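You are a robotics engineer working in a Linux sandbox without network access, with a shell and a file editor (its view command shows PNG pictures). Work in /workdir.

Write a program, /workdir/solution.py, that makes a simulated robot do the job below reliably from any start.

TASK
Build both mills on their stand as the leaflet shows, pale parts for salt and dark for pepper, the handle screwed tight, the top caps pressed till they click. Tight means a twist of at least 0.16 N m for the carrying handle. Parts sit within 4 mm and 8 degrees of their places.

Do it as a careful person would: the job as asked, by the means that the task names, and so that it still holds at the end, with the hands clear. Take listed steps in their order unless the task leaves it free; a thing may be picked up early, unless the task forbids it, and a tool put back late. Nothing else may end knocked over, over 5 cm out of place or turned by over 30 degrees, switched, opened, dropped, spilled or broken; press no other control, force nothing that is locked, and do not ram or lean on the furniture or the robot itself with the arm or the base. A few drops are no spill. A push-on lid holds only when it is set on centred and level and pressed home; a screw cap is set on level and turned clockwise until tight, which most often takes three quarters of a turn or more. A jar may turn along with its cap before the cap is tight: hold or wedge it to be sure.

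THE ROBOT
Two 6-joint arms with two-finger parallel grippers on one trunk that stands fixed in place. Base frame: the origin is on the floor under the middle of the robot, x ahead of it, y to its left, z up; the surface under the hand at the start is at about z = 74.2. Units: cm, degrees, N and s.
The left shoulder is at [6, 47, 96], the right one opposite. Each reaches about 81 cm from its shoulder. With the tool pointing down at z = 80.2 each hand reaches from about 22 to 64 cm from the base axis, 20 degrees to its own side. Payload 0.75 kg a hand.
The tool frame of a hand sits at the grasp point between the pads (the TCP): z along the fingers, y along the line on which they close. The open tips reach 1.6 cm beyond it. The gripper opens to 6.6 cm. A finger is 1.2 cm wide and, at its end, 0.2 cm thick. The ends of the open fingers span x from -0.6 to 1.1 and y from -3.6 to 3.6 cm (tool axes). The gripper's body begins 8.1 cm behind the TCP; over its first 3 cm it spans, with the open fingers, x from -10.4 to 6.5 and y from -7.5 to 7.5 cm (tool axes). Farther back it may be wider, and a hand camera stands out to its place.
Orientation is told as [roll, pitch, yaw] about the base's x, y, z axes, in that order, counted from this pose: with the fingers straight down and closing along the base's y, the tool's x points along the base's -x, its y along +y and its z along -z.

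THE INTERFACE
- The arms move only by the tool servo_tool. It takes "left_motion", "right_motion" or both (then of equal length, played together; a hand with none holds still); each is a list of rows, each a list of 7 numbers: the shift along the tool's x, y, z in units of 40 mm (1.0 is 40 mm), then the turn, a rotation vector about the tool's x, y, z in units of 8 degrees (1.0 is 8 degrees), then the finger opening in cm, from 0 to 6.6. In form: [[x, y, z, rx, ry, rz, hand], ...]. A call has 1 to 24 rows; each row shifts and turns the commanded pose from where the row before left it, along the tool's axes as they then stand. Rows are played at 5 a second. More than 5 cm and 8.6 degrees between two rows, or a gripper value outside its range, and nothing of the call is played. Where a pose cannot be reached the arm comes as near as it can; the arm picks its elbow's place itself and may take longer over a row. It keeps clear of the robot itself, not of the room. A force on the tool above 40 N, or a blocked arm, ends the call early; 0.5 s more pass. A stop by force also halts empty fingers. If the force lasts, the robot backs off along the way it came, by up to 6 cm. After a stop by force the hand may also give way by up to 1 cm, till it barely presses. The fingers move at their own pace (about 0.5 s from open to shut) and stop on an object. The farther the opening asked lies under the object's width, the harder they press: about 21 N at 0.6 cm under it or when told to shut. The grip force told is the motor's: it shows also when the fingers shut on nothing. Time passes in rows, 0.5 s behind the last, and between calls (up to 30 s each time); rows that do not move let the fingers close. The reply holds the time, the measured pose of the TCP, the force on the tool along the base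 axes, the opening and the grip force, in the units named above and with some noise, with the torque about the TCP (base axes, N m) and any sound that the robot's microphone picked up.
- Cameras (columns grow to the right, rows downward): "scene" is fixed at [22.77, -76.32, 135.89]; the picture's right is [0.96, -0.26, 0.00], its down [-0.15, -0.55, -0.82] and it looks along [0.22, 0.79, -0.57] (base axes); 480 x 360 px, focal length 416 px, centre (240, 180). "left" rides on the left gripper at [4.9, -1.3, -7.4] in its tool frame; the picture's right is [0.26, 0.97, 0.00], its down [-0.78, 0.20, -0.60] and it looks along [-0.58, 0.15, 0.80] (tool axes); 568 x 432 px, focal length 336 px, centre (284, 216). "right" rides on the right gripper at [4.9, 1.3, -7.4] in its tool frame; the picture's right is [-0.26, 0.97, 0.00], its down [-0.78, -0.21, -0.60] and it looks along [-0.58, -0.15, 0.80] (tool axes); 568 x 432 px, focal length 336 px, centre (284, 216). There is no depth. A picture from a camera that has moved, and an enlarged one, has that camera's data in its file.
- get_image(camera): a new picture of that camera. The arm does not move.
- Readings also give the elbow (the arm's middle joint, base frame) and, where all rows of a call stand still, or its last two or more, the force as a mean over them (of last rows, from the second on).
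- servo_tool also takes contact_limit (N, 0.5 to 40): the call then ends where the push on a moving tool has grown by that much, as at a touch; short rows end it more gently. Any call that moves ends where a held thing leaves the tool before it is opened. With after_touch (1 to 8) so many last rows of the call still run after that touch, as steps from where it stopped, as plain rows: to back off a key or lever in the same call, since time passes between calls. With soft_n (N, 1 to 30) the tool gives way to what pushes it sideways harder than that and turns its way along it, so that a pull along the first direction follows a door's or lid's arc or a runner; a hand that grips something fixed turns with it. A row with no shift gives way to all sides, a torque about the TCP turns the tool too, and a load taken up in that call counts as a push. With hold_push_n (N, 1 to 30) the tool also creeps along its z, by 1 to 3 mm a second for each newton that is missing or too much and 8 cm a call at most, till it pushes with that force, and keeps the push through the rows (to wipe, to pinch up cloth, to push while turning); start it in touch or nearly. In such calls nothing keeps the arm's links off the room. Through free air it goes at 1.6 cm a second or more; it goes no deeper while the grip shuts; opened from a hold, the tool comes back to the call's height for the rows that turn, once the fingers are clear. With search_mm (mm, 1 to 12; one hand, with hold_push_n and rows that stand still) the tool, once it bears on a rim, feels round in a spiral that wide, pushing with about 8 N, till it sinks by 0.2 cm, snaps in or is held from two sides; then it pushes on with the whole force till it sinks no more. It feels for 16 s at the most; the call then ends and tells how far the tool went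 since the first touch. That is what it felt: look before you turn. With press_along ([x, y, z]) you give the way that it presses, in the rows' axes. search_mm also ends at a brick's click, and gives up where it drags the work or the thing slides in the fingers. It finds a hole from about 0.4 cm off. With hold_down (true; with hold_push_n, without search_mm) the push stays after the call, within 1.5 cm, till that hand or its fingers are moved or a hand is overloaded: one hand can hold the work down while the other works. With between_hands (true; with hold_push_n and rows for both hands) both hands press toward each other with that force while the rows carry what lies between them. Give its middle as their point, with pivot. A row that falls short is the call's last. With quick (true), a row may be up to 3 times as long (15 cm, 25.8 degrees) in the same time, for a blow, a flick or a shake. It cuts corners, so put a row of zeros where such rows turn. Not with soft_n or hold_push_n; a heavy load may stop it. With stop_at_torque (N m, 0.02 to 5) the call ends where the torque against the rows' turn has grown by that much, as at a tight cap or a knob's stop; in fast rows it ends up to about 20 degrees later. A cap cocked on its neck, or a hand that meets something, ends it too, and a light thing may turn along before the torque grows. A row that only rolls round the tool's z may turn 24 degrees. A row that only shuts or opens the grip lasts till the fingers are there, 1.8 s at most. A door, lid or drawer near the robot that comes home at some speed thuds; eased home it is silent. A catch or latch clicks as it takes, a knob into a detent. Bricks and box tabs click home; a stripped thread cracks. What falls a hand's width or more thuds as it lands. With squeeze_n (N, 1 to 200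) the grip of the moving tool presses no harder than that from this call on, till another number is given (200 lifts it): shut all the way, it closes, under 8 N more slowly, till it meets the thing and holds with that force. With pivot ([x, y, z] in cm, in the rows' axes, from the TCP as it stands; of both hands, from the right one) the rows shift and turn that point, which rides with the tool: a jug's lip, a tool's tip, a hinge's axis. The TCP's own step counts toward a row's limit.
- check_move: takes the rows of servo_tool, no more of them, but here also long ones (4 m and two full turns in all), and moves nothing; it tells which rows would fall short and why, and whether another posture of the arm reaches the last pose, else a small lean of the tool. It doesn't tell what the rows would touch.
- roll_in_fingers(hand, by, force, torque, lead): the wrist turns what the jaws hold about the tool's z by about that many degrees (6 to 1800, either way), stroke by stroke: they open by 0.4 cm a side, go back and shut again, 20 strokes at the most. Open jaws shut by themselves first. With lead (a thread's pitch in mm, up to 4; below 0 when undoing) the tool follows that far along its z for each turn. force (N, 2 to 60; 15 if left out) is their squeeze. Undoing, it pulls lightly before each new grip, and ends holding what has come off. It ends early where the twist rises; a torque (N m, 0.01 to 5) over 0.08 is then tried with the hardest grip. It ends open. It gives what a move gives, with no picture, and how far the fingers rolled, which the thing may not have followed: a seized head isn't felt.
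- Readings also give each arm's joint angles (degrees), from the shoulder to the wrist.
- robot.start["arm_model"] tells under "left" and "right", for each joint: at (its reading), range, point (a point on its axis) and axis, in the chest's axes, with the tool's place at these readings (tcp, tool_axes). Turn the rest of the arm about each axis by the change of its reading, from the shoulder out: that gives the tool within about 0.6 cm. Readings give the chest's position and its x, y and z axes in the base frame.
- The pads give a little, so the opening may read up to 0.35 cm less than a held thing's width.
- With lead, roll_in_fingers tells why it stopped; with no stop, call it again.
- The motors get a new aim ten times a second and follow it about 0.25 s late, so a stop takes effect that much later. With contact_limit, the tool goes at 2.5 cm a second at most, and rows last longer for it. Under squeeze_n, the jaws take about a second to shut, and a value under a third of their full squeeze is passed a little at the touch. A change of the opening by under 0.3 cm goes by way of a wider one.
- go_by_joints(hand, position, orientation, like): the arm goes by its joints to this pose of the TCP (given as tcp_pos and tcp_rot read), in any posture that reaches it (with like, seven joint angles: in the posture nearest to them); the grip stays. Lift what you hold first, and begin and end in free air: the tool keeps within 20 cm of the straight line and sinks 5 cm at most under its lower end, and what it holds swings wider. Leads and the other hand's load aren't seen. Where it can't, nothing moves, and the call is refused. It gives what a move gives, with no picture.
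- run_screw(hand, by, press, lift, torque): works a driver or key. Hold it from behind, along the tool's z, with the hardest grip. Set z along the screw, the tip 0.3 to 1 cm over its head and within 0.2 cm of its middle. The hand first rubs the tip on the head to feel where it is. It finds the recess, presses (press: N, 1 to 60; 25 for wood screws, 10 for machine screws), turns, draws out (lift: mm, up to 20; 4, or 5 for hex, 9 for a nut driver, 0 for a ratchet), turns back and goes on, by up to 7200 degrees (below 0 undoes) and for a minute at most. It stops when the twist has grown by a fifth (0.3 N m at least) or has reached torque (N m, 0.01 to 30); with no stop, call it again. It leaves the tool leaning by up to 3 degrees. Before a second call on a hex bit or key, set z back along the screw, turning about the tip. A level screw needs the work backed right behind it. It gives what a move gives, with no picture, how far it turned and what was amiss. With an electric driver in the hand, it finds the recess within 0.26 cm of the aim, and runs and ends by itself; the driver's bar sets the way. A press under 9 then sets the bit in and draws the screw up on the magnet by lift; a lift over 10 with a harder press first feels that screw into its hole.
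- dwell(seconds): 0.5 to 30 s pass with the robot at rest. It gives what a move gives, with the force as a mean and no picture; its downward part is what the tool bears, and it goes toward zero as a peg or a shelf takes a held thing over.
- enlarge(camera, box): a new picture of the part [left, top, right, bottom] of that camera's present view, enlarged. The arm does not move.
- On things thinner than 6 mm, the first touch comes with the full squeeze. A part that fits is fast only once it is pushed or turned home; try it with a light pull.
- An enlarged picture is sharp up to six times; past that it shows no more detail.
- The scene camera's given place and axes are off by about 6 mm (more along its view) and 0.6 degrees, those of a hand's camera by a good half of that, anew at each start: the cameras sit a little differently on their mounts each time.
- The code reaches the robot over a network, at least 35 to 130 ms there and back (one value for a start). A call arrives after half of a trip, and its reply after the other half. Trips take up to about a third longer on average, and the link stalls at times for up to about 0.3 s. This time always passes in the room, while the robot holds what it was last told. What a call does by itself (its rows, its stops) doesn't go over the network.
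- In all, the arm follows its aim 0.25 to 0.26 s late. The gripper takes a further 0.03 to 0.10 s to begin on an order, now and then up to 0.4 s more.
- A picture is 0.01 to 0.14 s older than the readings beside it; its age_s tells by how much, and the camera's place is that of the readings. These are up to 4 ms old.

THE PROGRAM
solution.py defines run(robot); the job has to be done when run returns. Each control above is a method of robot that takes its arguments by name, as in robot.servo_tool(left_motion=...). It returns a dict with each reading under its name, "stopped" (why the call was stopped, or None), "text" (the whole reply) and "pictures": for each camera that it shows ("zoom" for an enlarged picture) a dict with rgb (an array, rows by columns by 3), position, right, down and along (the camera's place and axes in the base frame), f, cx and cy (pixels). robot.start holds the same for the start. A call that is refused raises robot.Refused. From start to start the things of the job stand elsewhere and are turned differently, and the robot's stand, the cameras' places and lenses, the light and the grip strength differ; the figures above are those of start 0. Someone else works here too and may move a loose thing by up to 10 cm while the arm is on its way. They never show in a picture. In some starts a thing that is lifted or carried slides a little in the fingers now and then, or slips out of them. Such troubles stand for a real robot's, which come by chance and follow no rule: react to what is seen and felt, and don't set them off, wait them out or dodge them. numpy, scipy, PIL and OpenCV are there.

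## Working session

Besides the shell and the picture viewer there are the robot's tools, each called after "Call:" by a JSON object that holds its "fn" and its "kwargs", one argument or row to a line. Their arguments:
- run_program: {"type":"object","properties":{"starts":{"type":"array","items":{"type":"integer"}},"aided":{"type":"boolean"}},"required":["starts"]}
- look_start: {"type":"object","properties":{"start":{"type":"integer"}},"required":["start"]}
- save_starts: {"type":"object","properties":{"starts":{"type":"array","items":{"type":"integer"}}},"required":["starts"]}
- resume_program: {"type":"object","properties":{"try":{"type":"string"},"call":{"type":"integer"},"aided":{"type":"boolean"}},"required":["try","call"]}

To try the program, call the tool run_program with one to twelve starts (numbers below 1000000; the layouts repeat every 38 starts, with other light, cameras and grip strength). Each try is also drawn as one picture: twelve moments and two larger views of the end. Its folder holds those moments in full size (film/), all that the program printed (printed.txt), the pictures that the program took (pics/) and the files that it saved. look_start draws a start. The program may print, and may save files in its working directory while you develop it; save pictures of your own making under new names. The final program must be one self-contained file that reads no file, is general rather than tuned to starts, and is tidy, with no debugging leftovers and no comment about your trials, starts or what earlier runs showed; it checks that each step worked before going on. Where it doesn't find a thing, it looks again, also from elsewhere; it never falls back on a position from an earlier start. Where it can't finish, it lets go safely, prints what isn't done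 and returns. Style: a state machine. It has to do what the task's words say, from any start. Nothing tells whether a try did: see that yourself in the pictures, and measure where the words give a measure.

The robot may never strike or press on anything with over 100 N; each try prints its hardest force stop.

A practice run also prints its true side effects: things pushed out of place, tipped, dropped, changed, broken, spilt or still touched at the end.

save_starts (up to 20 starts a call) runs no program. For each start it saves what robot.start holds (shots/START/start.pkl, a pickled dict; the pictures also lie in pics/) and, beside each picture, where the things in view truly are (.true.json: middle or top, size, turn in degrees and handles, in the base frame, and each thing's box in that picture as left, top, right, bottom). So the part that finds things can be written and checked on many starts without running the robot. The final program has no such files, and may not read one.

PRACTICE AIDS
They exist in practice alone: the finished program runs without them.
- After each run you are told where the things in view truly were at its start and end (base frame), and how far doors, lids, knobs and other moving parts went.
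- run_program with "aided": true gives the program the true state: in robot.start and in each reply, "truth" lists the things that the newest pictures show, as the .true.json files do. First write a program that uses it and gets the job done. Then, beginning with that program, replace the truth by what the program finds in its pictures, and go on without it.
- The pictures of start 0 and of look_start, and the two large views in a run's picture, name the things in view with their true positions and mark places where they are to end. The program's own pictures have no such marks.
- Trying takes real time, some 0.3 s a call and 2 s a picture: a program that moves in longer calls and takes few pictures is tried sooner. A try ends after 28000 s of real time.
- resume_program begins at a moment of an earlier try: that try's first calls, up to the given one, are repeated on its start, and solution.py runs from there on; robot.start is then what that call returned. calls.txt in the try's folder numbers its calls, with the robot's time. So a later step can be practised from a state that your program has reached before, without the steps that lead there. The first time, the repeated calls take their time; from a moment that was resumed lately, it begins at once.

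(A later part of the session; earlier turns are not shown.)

```bash
cd /workdir && cat src/e_arm.py src/f_plan.py
```

```text
# --------------------------------------------------------------------------------------
# The robot: its shape, its soft joints and its cameras
# --------------------------------------------------------------------------------------

OPEN = 6.6


def frustum(front, back):
    """Corners of a body between two rectangles (z, x from, x to, y from, y to) in tool axes."""
    return np.array([(x, y, z) for z, x0, x1, y0, y1 in (front, back) for x in (x0, x1) for y in (y0, y1)])


def filled(corners, largest):
    """Spheres (x, y, z, radius) that fill such a body."""
    spheres, length, depth = [], corners[0, 2] - corners[4, 2], 0.0
    while depth < length:
        low, high = (corners[i] + (corners[i + 4] - corners[i]) * depth / length for i in (0, 3))
        radius = np.clip((high - low)[:2].min() / 2, 0.15, largest)
        inset = np.clip(depth, 0.8 * radius, length - 0.8 * radius)
        xs, ys = (np.linspace(a + 0.8 * radius, b - 0.8 * radius, max(int(np.ceil((b - a) / (1.7 * radius) - 0.2)), 1))
                  for a, b in zip(low[:2], high[:2]))
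        spheres += [(x, y, corners[0, 2] - inset, radius) for x in xs for y in ys]
        depth = inset + max(1.4 * radius, 0.4) if inset < length - 0.8 * radius else length
    return np.array(spheres)


FINGER = [frustum((1.6, -0.15, 1.0, 0.0, 0.22), (-4.6, -2.4, 2.4, 0.1, 2.8)),
          frustum((-4.6, -2.9, 2.9, -0.1, 3.3), (-7.0, -3.0, 3.0, -0.1, 3.8))]
BODY = [frustum((-7.0, -3.7, 3.3, -7.8, 7.8), (-10.7, -4.2, 3.3, -7.8, 7.8)),
        frustum((-9.4, -11.5, -6.3, -2.9, 2.9), (-13.8, -11.5, -6.3, -2.9, 2.9)),
        frustum((-10.7, -6.3, -3.0, -1.6, 1.6), (-13.5, -6.3, -3.0, -1.6, 1.6)),
        frustum((-10.7, -3.3, 3.3, -3.3, 3.3), (-23.0, -3.3, 3.3, -3.3, 3.3))]
FINGER_SPHERES = np.vstack([filled(FINGER[0], 0.8), filled(FINGER[1], 1.2)])
BODY_SPHERES = np.vstack([filled(piece, size) for piece, size in zip(BODY, (1.3, 1.4, 1.4, 3.9))])
LINK_RADIUS, LENS_RADIUS = 4.0, 1.5

FRICTION = np.radians([0.1, 0.95, 0.3, 0.06, 0.15, 0.02])
OFFSET_DOUBT = np.diag(np.radians([1.0, 1.0, 1.2, 3.0, 3.0, 3.0]) ** 2)
DRIFT_DOUBT = deviations(0.08, 0.08, 0.2, 0.2)
MOUNT_DOUBT = deviations(0.27, 0.38, 0.35, 0.35)


class Offsets:
    def __init__(self, angles):
        self.angles = angles

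    def moved(self, step):
        return Offsets(self.angles + step)


class Joints(Frame):
    """The tool's pose from the joint readings q and their unknown offsets."""

    def __init__(self, kinematics, q):
        super().__init__(Offsets(np.zeros(6)))
        self.kinematics, self.q = kinematics, q

    @property
    def pose(self):
        return self.kinematics.pose(self.q + self.local.angles)

    def twists(self):
        _, points, axes = self.kinematics.chain(self.q + self.local.angles)
        return np.c_[np.cross(points, axes), axes].T


def camera_pose(data):
    u, _, v = np.linalg.svd(np.c_[data["right"], data["down"], data["along"]])
    return Pose(data["position"], u @ v)


class Arm:
    """One arm. Postures are true joint angles; `aim` is what its motors were last told."""

    def __init__(self, side, start, belief):
        self.side, self.belief, self.sign = side, belief, 1 if side == "left" else -1
        self.kinematics = Kinematics(start["arm_model"][side], np.array(start["chest position"]))
        self.joints = Joints(self.kinematics, self.kinematics.angles(start[side + "_joint angles"]))
        self.tool = Frame(parent=self.joints)
        self.opening, self.held, self.held_width = OPEN, None, 0.0
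        belief.loosen(self.joints, OFFSET_DOUBT)
        belief.loosen(self.tool, DRIFT_DOUBT)
        self.read(start)
        self.aim = self.joints.q.copy()
        self.camera = Frame(self.tool.pose.inv() @ camera_pose(start["pictures"][side]), self.tool)
        belief.loosen(self.camera, MOUNT_DOUBT)

    def read(self, reply):
        q = self.kinematics.angles(reply[self.side + "_joint angles"])
        q += np.linalg.pinv(self.kinematics.jacobian(q)[:3]) @ (reply[self.side + "_tcp_pos"] - self.kinematics.pose(q).p)
        keep = np.exp(-max(norm(q - self.joints.q) - 0.005, 0) / 0.8)
        self.tool.local = Pose().towards(self.tool.local, keep)
        self.belief.loosen(self.tool, DRIFT_DOUBT * (1 - keep ** 2), keep)
        self.joints.q, self.width = q, reply[self.side + "_width"]

    def holds(self):
        return self.held is not None and self.width > 0.6 * self.held_width

    @property
    def posture(self):
        return self.joints.q + self.joints.local.angles

    def posture_for(self, pose, margin=9.0):
        """The posture that puts the tool at a pose, or None if it is within `margin` degrees of a limit or a straight joint."""
        q = self.kinematics.solve(pose @ self.tool.local.inv())
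        if q is None:
            return None
        read = np.degrees(q - self.joints.local.angles)
        room = np.r_[read - np.degrees(self.kinematics.low), np.degrees(self.kinematics.high) - read,
                     read[4], read[2] - 17, (170 - abs(read[3])) / 2]
        return q if room.min() > margin else None

    def spheres(self, q=None, width=None):
        """The room that the arm takes: finger spheres first."""
        tool, points, _ = self.kinematics.chain(self.posture if q is None else q)
        finger = FINGER_SPHERES + [0, (self.width if width is None else width) / 2, 0, 0]
        lens = np.r_[self.camera.local.p + [0.3, 0, -0.8], LENS_RADIUS]
        hand = np.vstack([finger, finger * [1, -1, 1, 1], lens, BODY_SPHERES])
        hand[:, :3] = (tool @ self.tool.local).out(hand[:, :3])
        links = np.vstack([np.linspace(points[i], points[i + 1], 8)[1:] for i in (1, 2)])
        return np.vstack([hand, np.c_[links, np.full(len(links), LINK_RADIUS)]])

    def load(self, q):
        """The room that the held thing takes."""
        return self.held.spheres(self.kinematics.pose(q) @ self.tool.local @ self.held.local) if self.held else np.zeros((0, 4))

    def cover(self, picture):
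        """Mark where this arm is in a picture's way."""
        tool, points, _ = self.kinematics.chain(self.posture)
        own = picture.camera is self.camera
        doubt = np.sqrt(np.trace(self.belief.spread(self.tool, picture.camera, tool.p)) / 3)
        pieces = [(piece + [0, self.width / 2, 0]) * [1, side, 1] for piece in FINGER for side in (1, -1)]
        if not own:
            pieces += BODY + [frustum((1.2, -1.2, 1.2, -1.2, 1.2), (-1.2, -1.2, 1.2, -1.2, 1.2)) + self.camera.local.p + [0.3, 0, -0.8]]
            box = frustum((1, -1, 1, -1, 1), (-1, -1, 1, -1, 1)) * LINK_RADIUS * 0.75
            for i in (1, 2):
                picture.cover(np.vstack([points[i] + box, points[i + 1] + box]), 0)
        for piece in pieces:
            picture.cover(self.tool.pose.out(piece), 0.03 + min(doubt, 0.5))

    def sag(self, q):
        """How far the shoulder's aim must lie above its reading to carry the arm."""
        reach = norm((self.kinematics.pose(q).p - self.kinematics.shoulder)[:2])
        return np.radians([0, -0.026 * (reach - 33), 0, 0, 0, 0])

    def rows(self, postures):
        """Rows that lead through the postures, each joint aimed past its friction."""
        last, rows = self.joints.q, []
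        lag = self.aim - last - self.sag(last)
        command = self.kinematics.pose(self.aim)
        self.sliding = np.zeros(6)
        for q in np.array(postures) - self.joints.local.angles:
            way, urge = np.sign(q - last), np.minimum(np.abs(q - last) / np.radians(0.06), 1)
            lag = lag + urge * (way * np.clip(way * lag, FRICTION, FRICTION + np.radians(0.8)) - lag)
            self.sliding = np.where(urge == 1, way, self.sliding)
            self.aim, last = q + self.sag(q) + lag, q
            target = self.kinematics.pose(self.aim)
            count = int(max(norm(target.p - command.p) / 4.6, np.degrees(norm(target.minus(command)[3:])) / 8)) + 1
            for k in range(count):
                step = command.towards(target, 1 / (count - k))
                rows.append([*(command.into(step.p) / 4).tolist(), *(np.degrees(rotvec(command.R.T @ step.R)) / 8).tolist(), self.opening])
                command = step
        return rows

    def anchor(self, before):
        """A joint that has just slid trails its aim by its friction: keep the reckoned aim in step with that."""
        q = self.joints.q
        slid = (q - before) * self.sliding > np.radians(0.2)
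        trust = min(0.3 + 2 * norm(q - before), 0.7)
        self.aim = self.aim + trust * slid * (q + self.sag(q) + self.sliding * FRICTION - self.aim)


def eased(start, end, pace, arm):
    """Postures from one to another, about `pace` cm apart at the tool."""
    a, b = arm.kinematics.pose(start), arm.kinematics.pose(end)
    size = max(norm(b.p - a.p), np.degrees(norm(b.minus(a)[3:])) / 2.2, np.degrees(np.abs(end - start).max()) / 4)
    count = int(size / pace) + 1
    share = np.linspace(0, 1, count + 1 + (count > 2))[1:, None]
    return list(start + (end - start) * (share + (3 * share ** 2 - 2 * share ** 3 - share) * 0.4))


class Rig:
    """The robot as a whole, and what is believed about it."""

    def __init__(self, robot):
        self.robot, self.belief = robot, Belief()
        self.arms = [Arm(side, robot.start, self.belief) for side in ("left", "right")]
        self.scene = Frame(camera_pose(robot.start["pictures"]["scene"]))
        self.belief.loosen(self.scene, deviations(0.7, 0.7, 0.6, 0.6))
        self.cameras = {self.scene: "scene", **{arm.camera: arm.side for arm in self.arms}}
        self.lenses, self.reply, self.heard = robot.start["pictures"], robot.start, ""

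    def call(self, control, **arguments):
        try:
            reply = getattr(self.robot, control)(**arguments)
        except self.robot.Refused as refusal:
            raise Trouble(f"{control} was refused: {refusal}") from refusal
        self.heard += str(reply.get("heard") or "")
        return reply

    def other(self, arm):
        return self.arms[arm is self.arms[0]]

    def note(self, reply):
        self.reply = reply
        for arm in self.arms:
            arm.read(reply)
        return reply

    def rest(self, seconds=0.5):
        return self.note(self.call("dwell", seconds=seconds))

    def play(self, arm, postures, touching=False):
        """Move an arm through postures."""
        before, rows = arm.joints.q, arm.rows(postures)
        for chunk in np.array_split(rows, (len(rows) + 23) // 24):
            self.servo(arm, chunk.tolist())
        if not touching:
            arm.anchor(before)

    def servo(self, arm, rows):
        stopped = self.note(self.call("servo_tool", **{arm.side + "_motion": rows}))["stopped"]
        if stopped:
            arm.aim = arm.joints.q.copy()
            raise Trouble(stopped)
        if arm.held and not arm.holds():
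            raise Trouble(f"the {arm.held.kind} slipped out")

    def grip(self, arm, opening):
        arm.opening = float(opening)
        self.servo(arm, [[0.0] * 6 + [arm.opening]] * 3)

    def settle(self, arm, goal, point=np.zeros(3), across=0.1, height=0.2, tries=5):
        """Nudge the tool till a point of it lies within these distances of where `goal` puts it."""
        for attempt in range(tries + 1):
            tool = arm.tool.pose
            miss = np.r_[goal.out(point) - tool.out(point), goal.minus(tool)[3:]]
            done = norm(miss[:2]) < across and abs(miss[2]) < height and np.degrees(norm(miss[3:5])) < 1.0
            if done or attempt == tries:
                return done
            twists = arm.joints.twists()
            moves = np.vstack([twists[:3] + np.cross(twists[3:].T, tool.out(point)).T, twists[3:]])
            care = 1 / np.r_[across, across, height, np.radians([1.0, 1.0, 3.0])]
            reluctance = np.diag(1 / np.radians([2.0, 0.7, 1.2, 6.0, 3.0, 6.0]))
            step = np.linalg.lstsq(np.vstack([moves * care[:, None], reluctance]), np.r_[miss * care, np.zeros(6)], rcond=None)[0]
            self.play(arm, [arm.posture + step / 2, arm.posture + step])

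    def look(self, camera, focus=None, size=0.0):
        """A new picture; with a focus, enlarged to show about `size` cm to each side of that point."""
        name = self.cameras[camera]
        whole = self.lenses[name]
        frame = np.array(np.shape(whole["rgb"])[1::-1])
        half = frame / 2
        if focus is not None:
            q = camera.pose.into(focus)
            half = half * np.clip(size * whole["f"] / q[2] / half[1], 1 / 6, 1)
        if half[0] > 0.45 * frame[0]:
            data = self.call("get_image", camera=name)["pictures"][name]
        else:
            middle = np.clip(np.array([whole["cx"], whole["cy"]]) + whole["f"] * q[:2] / q[2], half, frame - half)
            data = self.call("enlarge", camera=name, box=np.r_[middle - half, middle + half].tolist())["pictures"]["zoom"]
        picture = Picture(data, camera, self.reply)
        for arm in self.arms:
            arm.cover(picture)
        return picture


# --------------------------------------------------------------------------------------
# Planning grips and ways
# --------------------------------------------------------------------------------------

FINGERTIP, PAD = np.array([1.0, 0.0, 1.6]), np.array([0.3, 0.0, -0.6])
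FINGERS = 2 * len(FINGER_SPHERES)
TALLEST = 17.3


class Surroundings:
    """Strange things may stand round the kit: only the room over a slope that rises from its rim counts as free."""

    OUTWARD = np.array([turn_z(degrees)[:2, 0] for degrees in range(-90, 91, 15)])

    def __init__(self, places=()):
        self.places = np.reshape(places, (-1, 2))

    def distance(self, points):
        height = points[:, 2] - TABLE
        if not len(self.places):
            return height - TALLEST
        beyond = (points[:, :2] @ self.OUTWARD.T - (self.places @ self.OUTWARD.T).max(0)).max(1) - 4.5
        return np.max([0.6 * height - 0.8 * beyond, height - 13, self.places[:, 0].min() - 3 - points[:, 0]], axis=0)


def gaps(spheres, things):
    """How far each sphere stays from the things and the table."""
    flat = spheres.reshape(-1, 4)
    distance = flat[:, 2] - TABLE
    near = distance - flat[:, 3] < TALLEST + 7
    distance[near] = np.min([distance[near]] + [thing.distance(flat[near, :3]) for thing in things], axis=0)
    return (distance - flat[:, 3]).reshape(spheres.shape[:-1])


def arm_gap(spheres, others):
    """The least distance between two sets of spheres."""
    return (cdist(spheres[:, :3], others[:, :3]) - spheres[:, 3:] - others[:, 3]).min()


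def sight_line(focus, eye):
    return np.c_[focus + np.arange(3, norm(eye - focus), 1.5)[:, None] * unit(eye - focus), 0 * np.arange(3, norm(eye - focus), 1.5)]


def bearing(vector):
    return np.degrees(np.arctan2(vector[1], vector[0]))


def lifted(pose, height):
    return pose.moved(UP * height)


def backed(pose, distance):
    return pose.moved(-distance * pose.axis)


def hold(lean, contact, height, depth):
    """The tool in a part's frame: its point `contact` is `height` above the part's base and `depth` beyond its axis."""
    R = leaning(0, lean)
    return Pose(np.array([depth, 0, height]) - R @ contact, R)


def awkwardness(postures, arm):
    """What speaks against working finely in these postures."""
    read = np.degrees(np.array(postures) - arm.joints.local.angles)
    return (np.maximum(20 - read[:, 4].min(), 0) / 8) ** 2 + (np.maximum(45 - read[:, 2].min(), 0) / 12) ** 2 \
        + (np.abs(read[:, 3]).max() / 130) ** 2


def rate(arm, poses, things, touched, width):
    """The cost of taking the tool through poses, where the fingers may come close to `touched`; inf if it cannot."""
    postures = []
    for pose in poses:
        postures.append(arm.posture_for(pose))
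        if postures[-1] is None:
            return np.inf
    spheres = np.array([arm.spheres(q, width) for q in postures])
    body = gaps(spheres[:, FINGERS:], things).min()
    if body < 0.35:
        return np.inf
    fingers = gaps(spheres[:, :FINGERS], [thing for thing in things if thing not in touched]).min()
    if fingers < 0.1:
        return np.inf
    return awkwardness(postures, arm) + 1.5 * max(2.2 - body, 0) ** 2 + 2 * max(0.8 - fingers, 0) ** 2


def best_turn(arm, base, poses_at, things, touched, width):
    """The cheapest way to stand round a thing's axis: its cost, and the thing's frame turned that way."""
    ahead = bearing(base.R.T @ (0.3 * unit(base.p - arm.kinematics.shoulder) - UP))
    best = (np.inf, base)
    for change in sorted(range(-100, 101, 10), key=abs):
        frame, cost = base @ Pose(R=turn_z(ahead + change)), (change / 70) ** 2
        if cost < best[0]:
            best = min(best, (cost + rate(arm, poses_at(frame), things, touched, width), frame), key=lambda pair: pair[0])
    return best


def sweep(arm, point, grip, things, width):
    """The widest range of headings through which the tool can turn a thing that stands at a point."""
    headings = bearing(point - arm.kinematics.shoulder) + np.arange(-55, 56, 5)
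    free = np.array([h for h in headings if rate(arm, [Pose(point + UP * z, turn_z(h)) @ grip for z in (0, 4)], things, [], width) < 2.5])
    widest = max(np.split(free, np.flatnonzero(np.diff(free) > 6) + 1), key=len)
    return (widest[0], widest[-1]) if len(widest) else (0.0, 0.0)


def line(arm, goal, pace=0.8):
    """Postures along the straight way to a pose."""
    start = arm.tool.pose
    count = int(max(norm(goal.p - start.p), np.degrees(norm(goal.minus(start)[3:])) / 3) / pace) + 1
    postures = [arm.posture_for(start.towards(goal, (k + 1) / count), 1.0) for k in range(count)]
    if any(q is None for q in postures):
        raise Trouble("a straight move is out of reach")
    return postures


def raised(arm, q, height):
    """The posture with the tool lifted to a height, drawn in and leaned as far as that takes."""
    pose = arm.kinematics.pose(q)
    if pose.p[2] >= height:
        return q
    inward = unit((arm.kinematics.shoulder - pose.p) * [1, 1, 0])
    for pull, dip in sorted(product(range(0, 16, 2), (0, 10, 20, 30)), key=lambda pair: pair[0] + 0.3 * pair[1]):
        step = np.r_[UP * (height - pose.p[2]) + pull * inward, np.radians(dip) * np.cross(inward, UP)]
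        higher = arm.posture_for(pose.moved(step), 5.0)
        if higher is not None:
            return higher
    return q


def route(arm, goal, things, other, pace=2.6):
    """Postures to the goal on the lowest way that keeps clear; None if there is none."""
    start, best = arm.posture, (-0.9, None)
    width = max(arm.width, arm.opening)
    lowest = min(arm.kinematics.pose(q).p[2] for q in (start, goal))
    for height in np.arange(lowest, TABLE + 48, 3.0):
        stops = [start, raised(arm, start, height), raised(arm, goal, height), goal]
        legs = [(a, b) for a, b in zip(stops, stops[1:]) if a is not b]
        fine = [start] + [q for a, b in legs for q in eased(a, b, 1.5, arm)]
        spheres = np.array([np.vstack([arm.spheres(q, width), arm.load(q)]) for q in fine])
        clear = np.minimum(gaps(spheres, things).min(1), [arm_gap(s, other) - 2 for s in spheres])
        gone = np.r_[0, np.cumsum(norm(np.diff(spheres[:, 0, :3], axis=0), axis=1))]
        wanted = np.minimum(np.minimum(clear[0] + 0.15 * gone, clear[-1] + 0.15 * (gone[-1] - gone)) - 0.3, 2.0)
        spare = (clear - wanted).min()
        if spare > best[0] and clear.min() > min(clear[0], clear[-1], 0.9) - 0.3:
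            best = (spare, [q for a, b in legs for q in eased(a, b, pace, arm) + [b]][:-1])
        if spare >= 0:
            break
    return best[1]


def viewing(arm, focus, heading, slope, distance):
    """The tool's pose that has the hand's camera look down at a point, clear of the fingers."""
    R = leaning(heading - 9 * arm.sign * np.cos(np.radians(slope)), 64 - slope)
    sight = turn_z(heading) @ [np.cos(np.radians(slope)), 0, -np.sin(np.radians(slope))]
    return Pose(focus - distance * sight - R @ arm.camera.local.p, R)
```

```bash
cd /workdir && cat src/g_find.py src/h_kit.py
```

```text
# --------------------------------------------------------------------------------------
# Finding things on the table
# --------------------------------------------------------------------------------------

Find = namedtuple("Find", "score thing")
WORK_AREA = np.array([[20.0, -44.0], [74.0, 44.0]])


def evidence(pictures, thing, shifts, blur, others=(), spacing=7.0):
    """For each level shift of a thing: the edge evidence along its outlines, and how many views show it."""
    total, views = np.zeros(len(shifts)), np.zeros(len(shifts))
    for picture in pictures:
        if not picture.shows(thing.middle + shifts[::7]).any():
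            continue
        outline = Outline(picture, thing, others, spacing, whole=True)
        if len(outline) < 4:
            continue
        every = len(outline) // 90 + 1
        q = picture.pose.into(outline.points[::every]).astype(np.float32)[:, None] + (shifts @ picture.pose.R).astype(np.float32)
        u, v = (np.round(q[..., k] / np.maximum(q[..., 2], 1) * picture.f + picture.centre[k]).astype(np.int32) for k in (0, 1))
        seen = (u >= 0) & (u < picture.size[0]) & (v >= 0) & (v < picture.size[1])
        u, v = u * seen, v * seen
        seen &= picture.blind[v, u] == 0
        weight = len(outline) / (len(outline) + 12)
        total += weight * (picture.ridge_maps(blur)[direction_bins(outline.across[::every])[:, None], v, u] * seen).mean(0, np.float32)
        views += weight * seen.mean(0)
    return total / 100 / (views + 1)


def lattice(reach, pitch):
    steps = np.arange(-reach + pitch / 2, reach, pitch)
    return np.array([(x, y, 0) for x in steps for y in steps])


def search(pictures, kind, resting, area, others=(), count=6):
    """The likeliest places in an area for a thing that rests in one of the given ways, best first."""
    tiles = np.ceil((area[1] - area[0]) / 12).astype(int)
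    centres = [np.r_[area.mean(0) + 12 * (np.array(ij) - (tiles - 1) / 2), 0] for ij in np.ndindex(*tiles)]
    coarse, fine, peaks = lattice(6, 0.3), lattice(0.35, 0.07), []
    for pose, centre in product(resting, centres):
        scores = evidence(pictures, Thing(kind, pose.moved(centre)), coarse, 2.0)
        for _ in range(3):
            best = scores.argmax()
            peaks.append((scores[best], pose.moved(centre + coarse[best])))
            scores[norm(coarse - coarse[best], axis=1) < 1.5] = -1
    finds = []
    for _, pose in sorted(peaks, key=lambda peak: -peak[0]):
        if len(finds) < count and all(norm(pose.minus(find.thing.pose) * [1, 1, 1, 8, 8, 8]) > 1.0 for find in finds):
            scores = evidence(pictures, Thing(kind, pose), fine, 1.0, others, 4.0)
            finds.append(Find(scores.max(), Thing(kind, pose.moved(fine[scores.argmax()]))))
    return sorted(finds, key=lambda find: -find.score)


def has_room(thing, things):
    """Whether a thing could be there without running into the others."""
    spheres = thing.shape.spheres()
    spheres = np.c_[thing.pose.out(spheres[:, :3]), spheres[:, 3]]
    solid = [other for other in things if not (other.kind == "rack" and thing.kind in ("spindle", "handle"))]
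    return all((other.shape.distance(other.pose.into(spheres[:, :3])) > spheres[:, 3] - 0.7).all() for other in solid)


def shade(pictures, thing):
    """How pale a thing's near side looks."""
    radius, bottom, top = thing.shape.bulk[-1, :3]
    axis = thing.pose.out(np.linspace(bottom, top, 9)[3:-1, None] * UP)
    samples = []
    for picture in pictures:
        points = axis + 0.9 * radius * unit((picture.pose.p - axis) * [1, 1, 0])
        points = points[picture.shows(points)]
        if len(points):
            samples += list(picture.sample(picture.tone, picture.project(points)[0][None])[0].mean(1))
    return np.median(samples) if samples else 0.0


# --------------------------------------------------------------------------------------
# The kit: what goes where, and how it is best taken there
# --------------------------------------------------------------------------------------

Handling = namedtuple("Handling", "seat contact heights depth gates")
Gate = namedtuple("Gate", "kind height play")
Step = namedtuple("Step", "kind mill")
Goal = namedtuple("Goal", "point rise near step")
Plan = namedtuple("Plan", "cost part goal arm grip facing")

# seat: the part's base above the stand's underside; contact, heights, depth: where the fingers take it;
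# gates: the narrow places that its base passes on the way down.
ROD_TIP = SHAPES["spindle"].height
HANDLING = {
    "handle": Handling(STAND_TOP, PAD, (15.0,), 0.0, [Gate("stand", 4.0, 0.1)]),
    "foot": Handling(SEAT_FLOOR, FINGERTIP, (0.75,), 0.1, [Gate("stand", STAND_TOP, 0.1)]),
    "spindle": Handling(2.05, FINGERTIP, (10.0, 7.0), 0.4, [Gate("foot", 1.3, 0.1)]),
    "spring": Handling(4.4, FINGERTIP, (0.4, 0.8), 0.1, [Gate("spindle", ROD_TIP, 0.1)]),
    "ring": Handling(2.05, FINGERTIP, (1.5,), 0.1, [Gate("spindle", ROD_TIP, 0.5), Gate("foot", 1.8, 0.1)]),
    "barrel": Handling(3.45, FINGERTIP, (4.2,), 0.3, [Gate("spindle", ROD_TIP, 0.5), Gate("ring", 2.8, 0.1)]),
    "collar": Handling(9.85, FINGERTIP, (0.65,), 0.1, [Gate("spindle", ROD_TIP, 0.1), Gate("barrel", 7.0, 0.1)]),
    "head": Handling(11.45, FINGERTIP, (0.6,), 0.2, [Gate("spindle", ROD_TIP, 0.1)]),
    "cap": Handling(14.65, FINGERTIP, (0.4,), 0.1, [Gate("spindle", ROD_TIP, 0.1)]),
}
MILLS = {"salt": -SEAT_X, "pepper": SEAT_X, None: 0.0}
STEPS = [Step("handle", None)] + [Step(kind, mill) for kind in list(HANDLING)[1:] for mill in ("salt", "pepper")]
PALE_OR_DARK = ("spindle", "ring", "head")
EASY = 5.0


def grip_width(kind):
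    return SHAPES[kind].width_at(HANDLING[kind].heights[0] + 0.3)


def opening_for(kind):
    return min(grip_width(kind) + 2.2, OPEN)


def lift_for(part):
    return 3.2 + 1.5 * (part.pose.p[2] > TABLE + 0.3)


class Kit:
    """Where the stand, the rack and the parts are, and which steps are left."""

    def __init__(self):
        self.stand, self.racks, self.loose, self.built = Thing("stand", Pose()), [], [], {}
        self.todo, self.surroundings = list(STEPS), Surroundings()

    @property
    def things(self):
        return [self.stand, *self.racks, *self.built.values(), *self.loose]

    def mill(self, step):
        return [self.stand] + [thing for done, thing in self.built.items() if done.mill == step.mill]

    def seat(self, step):
        return self.stand.pose.out([MILLS[step.mill], SEAT_Y, HANDLING[step.kind].seat])

    def gate_point(self, step, gate):
        if gate.kind == "stand":
            return self.stand.pose.out([MILLS[step.mill], SEAT_Y, gate.height])
        return self.built[Step(gate.kind, step.mill)].pose.out(UP * gate.height)

    def seat_goal(self, step):
        first = self.gate_point(step, HANDLING[step.kind].gates[0])
        return Goal(self.seat(step), first[2] + 1.5 - self.seat(step)[2], self.mill(step), step)

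    def is_seated(self, part, step):
        off = part.pose.p - self.seat(step)
        return norm(off[:2]) < 0.6 and -0.45 < off[2] < 0.3 and part.tilt < 6

    def is_threaded(self, part, step):
        """Whether a part is past the first narrow place on the way to its seat."""
        off = part.pose.p - self.gate_point(step, HANDLING[step.kind].gates[0])
        return norm(off[:2]) < 2.0 and off[2] < -0.28 and part.tilt < 35

    def part_for(self, step):
        parts = [thing for thing in self.loose if thing.kind == step.kind]
        needed = sum(other.kind == step.kind for other in self.todo) if step.kind in PALE_OR_DARK else 1
        if len(parts) < needed:
            return None
        if step.kind in PALE_OR_DARK:
            return (max if step.mill == "salt" else min)(parts, key=lambda part: part.shade)
        mirror = self.stand.pose.out([-MILLS[step.mill], SEAT_Y, 0])
        return min(parts, key=lambda part: norm((part.pose.p - self.seat(step))[:2]) - norm((part.pose.p - mirror)[:2]))

    def mount(self, part):
        self.loose.remove(part)
        self.built[self.todo.pop(0)] = part

    def after_step(self):
        """The kit as it will be after the next step."""
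        later, step = copy(self), self.todo[0]
        later.loose = [thing for thing in self.loose if thing is not self.part_for(step)]
        later.built, later.todo = {**self.built, step: Thing(step.kind, Pose(self.seat(step)))}, self.todo[1:]
        return later

    def obstacles(self, *ignored):
        return [thing for thing in self.things if thing not in ignored] + [self.surroundings]

    def taking(self, arm, part, grip):
        """The cost of picking a part up with a grip, and its frame turned to suit the arm."""
        def poses(frame):
            return [frame @ grip, backed(frame @ grip, 3), backed(frame @ grip, 6.5), lifted(frame @ grip, lift_for(part) + 0.5)]
        base = Pose(part.pose.p, turn(swing(UP, part.pose.axis) * (part.tilt > 4)))
        near = [part] + (self.mill(self.todo[0]) if part.parent else [])
        return best_turn(arm, base, poses, self.obstacles(), near, opening_for(part.kind))

    def placing(self, arm, part, grip, goal):
        """The cost of setting it down at a goal, and its frame there."""
        def poses(frame):
            return [frame @ grip, lifted(frame @ grip, goal.rise / 2), lifted(frame @ grip, goal.rise + 0.5), backed(frame @ grip, 4)]
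        if goal.step == STEPS[0]:
            low, high = sweep(arm, goal.point, grip, self.obstacles(part), opening_for(part.kind))
            return (110 - (high - low)) / 15 if high - low > 35 else np.inf, Pose(goal.point, turn_z((low + high) / 2))
        return best_turn(arm, Pose(goal.point), poses, self.obstacles(part), goal.near, opening_for(part.kind))

    def plan(self, arms, part, goals, enough=0.0):
        """The cheapest way to take a part to one of the goals, or the first that costs less than `enough`."""
        handling, best = HANDLING[part.kind], Plan(np.inf, part, None, None, None, None)
        for lean, height, arm in product(sorted(range(10, 86, 5), key=lambda a: abs(a - 35)), handling.heights, arms):
            grip = hold(lean, handling.contact, height, handling.depth)
            taking, frame = self.taking(arm, part, grip)
            for goal in goals:
                across = arm.sign * (goal.point[1] - self.stand.pose.p[1]) < -3
                cost = taking + abs(lean - 35) / 100 + 1.5 * across + 0.3 * (height != handling.heights[0])
                cost += self.placing(arm, part, grip, goal)[0] if cost < best.cost else 0
                if cost < best.cost:
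                    best = Plan(cost, part, goal, arm, grip, frame.R)
            if best.cost < enough:
                break
        return best

    def plan_step(self, arms, enough=0.0):
        return self.plan(arms, self.part_for(self.todo[0]), [self.seat_goal(self.todo[0])], enough)

    def free_spots(self, part, count=4):
        """Goals on bare table between the robot and the stand, the roomiest first."""
        middle = self.stand.pose.p
        near = self.surroundings.places[:, 0].min() + 1
        spots = np.array([(x, middle[1] + y, TABLE) for x in np.arange(near, middle[0] - 6) for y in np.arange(-18, 19)])
        room = np.min([thing.distance(spots + UP) for thing in self.obstacles(part)[:-1]], axis=0) - part.shape.radius
        worth, goals = np.minimum(room, 5) + np.minimum(middle[0] - spots[:, 0], 14) / 5, []
        while len(goals) < count and (worth * (room > 1.2)).max() > 0:
            spot = spots[(worth * (room > 1.2)).argmax()]
            goals.append(Goal(spot, 3.0, [], None))
            worth[norm(spots - spot, axis=1) < 6] = 0
        return goals

    def errands(self, arms):
        """Parts that will be hard to mount from where they are, each with the step before which it is best moved."""
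        errands, kits = {}, [self]
        while kits[-1].todo:
            kit = kits[-1]
            part = kit.part_for(kit.todo[0])
            direct = kit.plan_step(arms, EASY).cost if part else 0
            if direct > EASY:
                costs = [earlier.plan(arms, part, earlier.free_spots(part, 2), 1.0).cost - 0.05 * k for k, earlier in enumerate(kits)]
                if min(costs) < direct - 2:
                    errands[part] = kits[int(np.argmin(costs))].todo[0]
            kits.append(kit.after_step())
        return errands
```

```bash
cd /workdir && cat old/h_job3.py
```

```text
# --------------------------------------------------------------------------------------
# The job
# --------------------------------------------------------------------------------------

Handling = namedtuple("Handling", "seat heights depth gates")
Gate = namedtuple("Gate", "kind height play")
Step = namedtuple("Step", "kind mill")

# seat: the part's base above the stand's underside; heights, depth: where the fingertips take it;
# gates: the narrow places that its base passes on the way down.
ROD_TIP = SHAPES["spindle"].height
HANDLING = {
    "handle": Handling(STAND_TOP, (13.9,), 0.3, [Gate("stand", 4.0, 0.1)]),
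    "foot": Handling(SEAT_FLOOR, (0.75,), 0.1, [Gate("stand", STAND_TOP, 0.1)]),
    "spindle": Handling(2.05, (10.0, 7.0), 0.4, [Gate("foot", 1.3, 0.1)]),
    "spring": Handling(4.4, (0.4,), 0.1, [Gate("spindle", ROD_TIP, 0.1)]),
    "ring": Handling(2.05, (1.5,), 0.1, [Gate("spindle", ROD_TIP, 0.5), Gate("foot", 1.8, 0.1)]),
    "barrel": Handling(3.45, (4.2,), 0.3, [Gate("spindle", ROD_TIP, 0.5), Gate("ring", 2.8, 0.1)]),
    "collar": Handling(9.85, (0.65,), 0.1, [Gate("spindle", ROD_TIP, 0.1), Gate("barrel", 7.0, 0.1)]),
    "head": Handling(11.45, (0.6,), 0.2, [Gate("spindle", ROD_TIP, 0.1)]),
    "cap": Handling(14.65, (0.4,), 0.1, [Gate("spindle", ROD_TIP, 0.1)]),
}
MILLS = {"salt": -SEAT_X, "pepper": SEAT_X, None: 0.0}
STEPS = [Step("handle", None)] + [Step(kind, mill) for kind in list(HANDLING)[1:] for mill in ("salt", "pepper")]


def standing(kind, xy=0.1):
    """The doubt about a thing that stands on something."""
    return deviations(xy, 0.03, 2.0 if kind == "head" else 0.2, 4 * xy if kind in ("stand", "rack") else 0.01)


class Job:
    def __init__(self, robot):
        self.rig = Rig(robot)
        self.belief, self.arms = self.rig.belief, self.rig.arms
        self.things, self.built, self.todo, self.arm = [], {}, list(STEPS), self.arms[0]

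    # ---- helpers ----

    @property
    def step(self):
        return self.todo[0]

    @property
    def loose(self):
        return [thing for thing in self.things if thing.kind in HANDLING and thing not in self.built.values()]

    @property
    def obstacles(self):
        return [thing for thing in self.things if all(thing is not arm.held for arm in self.arms)]

    def below(self, kind):
        return self.stand if kind == "stand" else self.built[Step(kind, self.step.mill)]

    def mill(self):
        return [self.stand] + [thing for step, thing in self.built.items() if step.mill == self.step.mill]

    def axis_point(self, thing, height):
        offset = [MILLS[self.step.mill], SEAT_Y] if thing is self.stand else [0, 0]
        return thing.pose.out([*offset, height])

    def seat(self):
        return self.axis_point(self.stand, HANDLING[self.step.kind].seat)

    def opening_for(self, part):
        height = HANDLING[part.kind].heights[0] + 0.3
        return min(2 * max(r for r, low, high in part.shape.bulk[:, :3] if low <= height <= high) + 2.2, OPEN)

    def go(self, arm, pose):
        goal = arm.posture_for(pose)
        way = goal is not None and route(arm, goal, self.obstacles, self.rig.other(arm).spheres())
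        if not way:
            raise Trouble(f"the {arm.side} arm has no free way")
        self.move(arm, way)

    def go_home(self, arm):
        home = Pose([24, 33 * arm.sign, TABLE + 30], leaning(-38 * arm.sign, 15))
        if norm(arm.tool.pose.p - home.p) > 3:
            self.go(arm, home)

    def observe(self, pictures):
        self.belief.fit(pictures, self.things)

    def attach(self, thing, parent, doubt):
        thing.local, thing.parent = parent.pose.inv() @ thing.pose if parent else thing.pose, parent
        self.belief.loosen(thing, doubt, keep=0)

    def watch(self, arm, focus, ignored):
        """Bring an idle hand's camera to where it sees a point across the other hand's view."""
        worker = self.rig.other(arm)
        busy = np.vstack([worker.spheres(), worker.spheres()[:-14] - [0, 0, worker.tool.pose.p[2] - self.seat()[2] - 1, 0]])
        own_view = bearing(focus - worker.camera.pose.p)
        choices = []
        for change, slope, distance in product(range(-60, 61, 15), (15, 28, 42), (22, 29)):
            heading = bearing(focus - arm.kinematics.shoulder) + change
            pose = viewing(arm, focus, heading, slope, distance)
            q = arm.posture_for(pose)
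            if q is None:
                continue
            spheres = arm.spheres(q)
            if gaps(spheres, self.obstacles).min() < 2 or arm_gap(spheres, busy) < 4:
                continue
            sight = np.c_[np.linspace(focus, pose.out(arm.camera.local.p), 16)[2:], np.zeros(14)]
            free = min(gaps(sight, [thing for thing in self.obstacles if thing not in ignored]).min(), arm_gap(sight[1:], worker.spheres()) + 1)
            across = abs(np.sin(np.radians(abs(heading - own_view) - 10)))
            choices.append((3 * across + 0.6 * min(free, 2.5) - 0.03 * distance - abs(slope - 25) / 40 - abs(change) / 120, pose))
        for _, pose in sorted(choices, key=lambda choice: -choice[0])[:4]:
            try:
                return self.go(arm, pose)
            except Trouble:
                continue

    # ---- states ----

    def choose(self):
        if not self.todo:
            return self.finish
        kind, mill = self.step
        parts = [thing for thing in self.loose if thing.kind == kind and thing.mill in (None, mill)]
        self.part = part = max(parts, key=lambda thing: thing.pose.p[1] * (-1 if mill == "pepper" else 1))
        handling, width, seat = HANDLING[kind], self.opening_for(part), self.seat()
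        others = [thing for thing in self.things if thing is not part]
        rise = self.axis_point(self.below(handling.gates[0].kind), handling.gates[0].height)[2] + 1.5 - seat[2]
        best = np.inf
        for arm, height, lean in product(self.arms, handling.heights, range(15, 80, 5)):
            grip = hold(lean, height, handling.depth)
            cost = abs(lean - 35) / 100 + 1.5 * (arm.sign * MILLS[mill] > 0)
            picking, frame = best_turn(arm, Pose(part.pose.p), lambda f: [f @ grip, backed(f @ grip, 3), backed(f @ grip, 6.5),
                                                                       lifted(f @ grip, 4)], self.things, [part], width)
            if cost + picking < best:
                placing, _ = best_turn(arm, Pose(seat), lambda f: self.placing(f @ grip, rise), others, self.mill(), width)
                if cost + picking + placing < best:
                    best, self.arm, self.grip, self.facing = cost + picking + placing, arm, grip, frame.R
        if best == np.inf:
            raise Trouble(f"no hand can take the {kind}")
        self.rise = rise
        return self.approach

    def placing(self, pose, rise):
        return [pose, lifted(pose, rise / 2), lifted(pose, rise), backed(pose, 4)]

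    def grasp_pose(self):
        return Pose(self.part.pose.p, self.facing) @ self.grip

    def approach(self):
        arm, part = self.arm, self.part
        self.go_home(self.rig.other(arm))
        arm.opening = self.opening_for(part)
        self.go(arm, backed(self.grasp_pose(), 6.5))
        self.belief.loosen(part, standing(part.kind, 0.15))
        self.observe([self.rig.look(arm.camera)])
        self.rig.play(arm, line(arm, backed(self.grasp_pose(), 2.5)))
        self.observe([self.rig.look(arm.camera)])
        return self.grasp

    def grasp(self):
        arm, part, goal = self.arm, self.part, self.grasp_pose()
        self.rig.rest()
        self.rig.play(arm, line(arm, goal))
        self.rig.settle(arm, goal, FINGERTIP, across=0.15, height=0.12)
        self.rig.grip(arm, 0)
        part.local = Pose(part.pose.p, self.facing)
        self.attach(part, arm.tool, np.diag(np.r_[0.15, 0.06, 0.15, np.radians([1.0, 2.0, 1.0])] ** 2))
        part.local.p[1] = 0
        arm.held, self.held_width = part, arm.width
        self.move(arm, line(arm, lifted(arm.tool.pose, 3)))
        return self.carry

    def move(self, arm, postures, **options):
        through = self.rig.play(arm, postures, **options)
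        if self.arm.held and self.arm.width < self.held_width - 0.3:
            raise Trouble(f"the {self.part.kind} slipped out")
        if not through:
            raise Trouble(self.rig.reply["stopped"])

    def upright(self, base):
        """The tool's pose that holds the part upright with its base at a point."""
        return Pose(base, self.facing) @ self.part.local.inv()

    def carry(self):
        arm, part = self.arm, self.part
        grip = part.local.inv()
        _, frame = best_turn(arm, Pose(self.seat()), lambda f: self.placing(f @ grip, self.rise), self.obstacles, self.mill(), self.opening_for(part))
        self.facing, self.gates, self.misses = frame.R, list(HANDLING[part.kind].gates), 0
        self.go(arm, self.upright(self.seat() + UP * (self.rise + 0.5)))
        return self.align

    def gate_point(self):
        return self.axis_point(self.below(self.gates[0].kind), self.gates[0].height)

    def align(self):
        arm, part, gate = self.arm, self.part, self.gates[0]
        watcher = self.rig.other(arm)
        if gate.play > 0.3:
            self.rig.settle(arm, self.upright(self.gate_point() + UP * 1.5), part.local.p, across=gate.play, height=0.7)
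            return self.thread
        self.lower_to(self.gate_point() + UP * 1.0)
        if not self.misses:
            self.watch(watcher, self.gate_point() + UP * 0.8, self.mill())
        self.belief.loosen(part, deviations(0.1, 0.1, 1.0, 1.0))
        for thing in self.mill():
            self.belief.loosen(thing, deviations(0.05, 0.01, 0.3 if thing.kind == "spindle" else 0.05, 0.1))
        for _ in range(3):
            before = self.gate_point() - part.pose.p
            self.observe([self.rig.look(arm.camera), self.rig.look(watcher.camera, self.gate_point() + UP * 0.8, 4.5)])
            change = norm(self.gate_point() - part.pose.p - before)
            self.rig.rest()
            self.rig.settle(arm, self.upright(self.gate_point() + UP * 0.5), part.local.p, across=gate.play)
            if change < 0.25:
                break
        return self.thread

    def lower_to(self, base, **options):
        """Take the held part down to a point, in stages."""
        arm, part = self.arm, self.part
        start = part.pose.p
        count = int(norm(base - start) / 3.0) + 1
        for k in range(count):
            self.move(arm, line(arm, self.upright(start + (base - start) * (k + 1) / count), 0.4), **options)

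    def thread(self):
        part, gate = self.part, self.gate_point()
        depth = min(1.1, gate[2] - self.seat()[2] + 0.4)
        self.lower_to(gate - UP * depth, touching=True)
        if part.pose.p[2] > gate[2] - 0.28:
            self.misses += 1
            if self.misses > 3:
                raise Trouble(f"the {part.kind} does not go on")
            return self.align
        self.gates.pop(0)
        self.misses = 0
        return self.align if self.gates else self.lower

    def lower(self):
        arm, part = self.arm, self.part
        guide = self.below(HANDLING[part.kind].gates[-1].kind)
        seat = self.axis_point(guide, self.seat()[2] - guide.pose.p[2])
        if part.pose.p[2] > seat[2] + 1.5:
            self.lower_to(seat + UP * 1.0)
        if part.pose.p[2] > seat[2] + 0.15:
            self.lower_to(seat - UP * 0.3, touching=True)
        return self.release

    def release(self):
        arm, part = self.arm, self.part
        self.rig.grip(arm, self.opening_for(part))
        arm.held = None
        self.attach(part, self.stand, deviations(0.1, 0.15, 1.0, 0.01))
        self.built[self.step] = part
        self.move(arm, line(arm, backed(arm.tool.pose, 4)))
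        return self.inspect

    def inspect(self):
        self.observe([self.rig.look(self.arm.camera), self.rig.look(self.rig.other(self.arm).camera, self.part.middle, 8)])
        self.todo.pop(0)
        return self.choose

    def finish(self):
        for arm in self.arms:
            self.go_home(arm)

    def run(self, state=None):
        state = state or self.survey
        while state:
            state = state()
```

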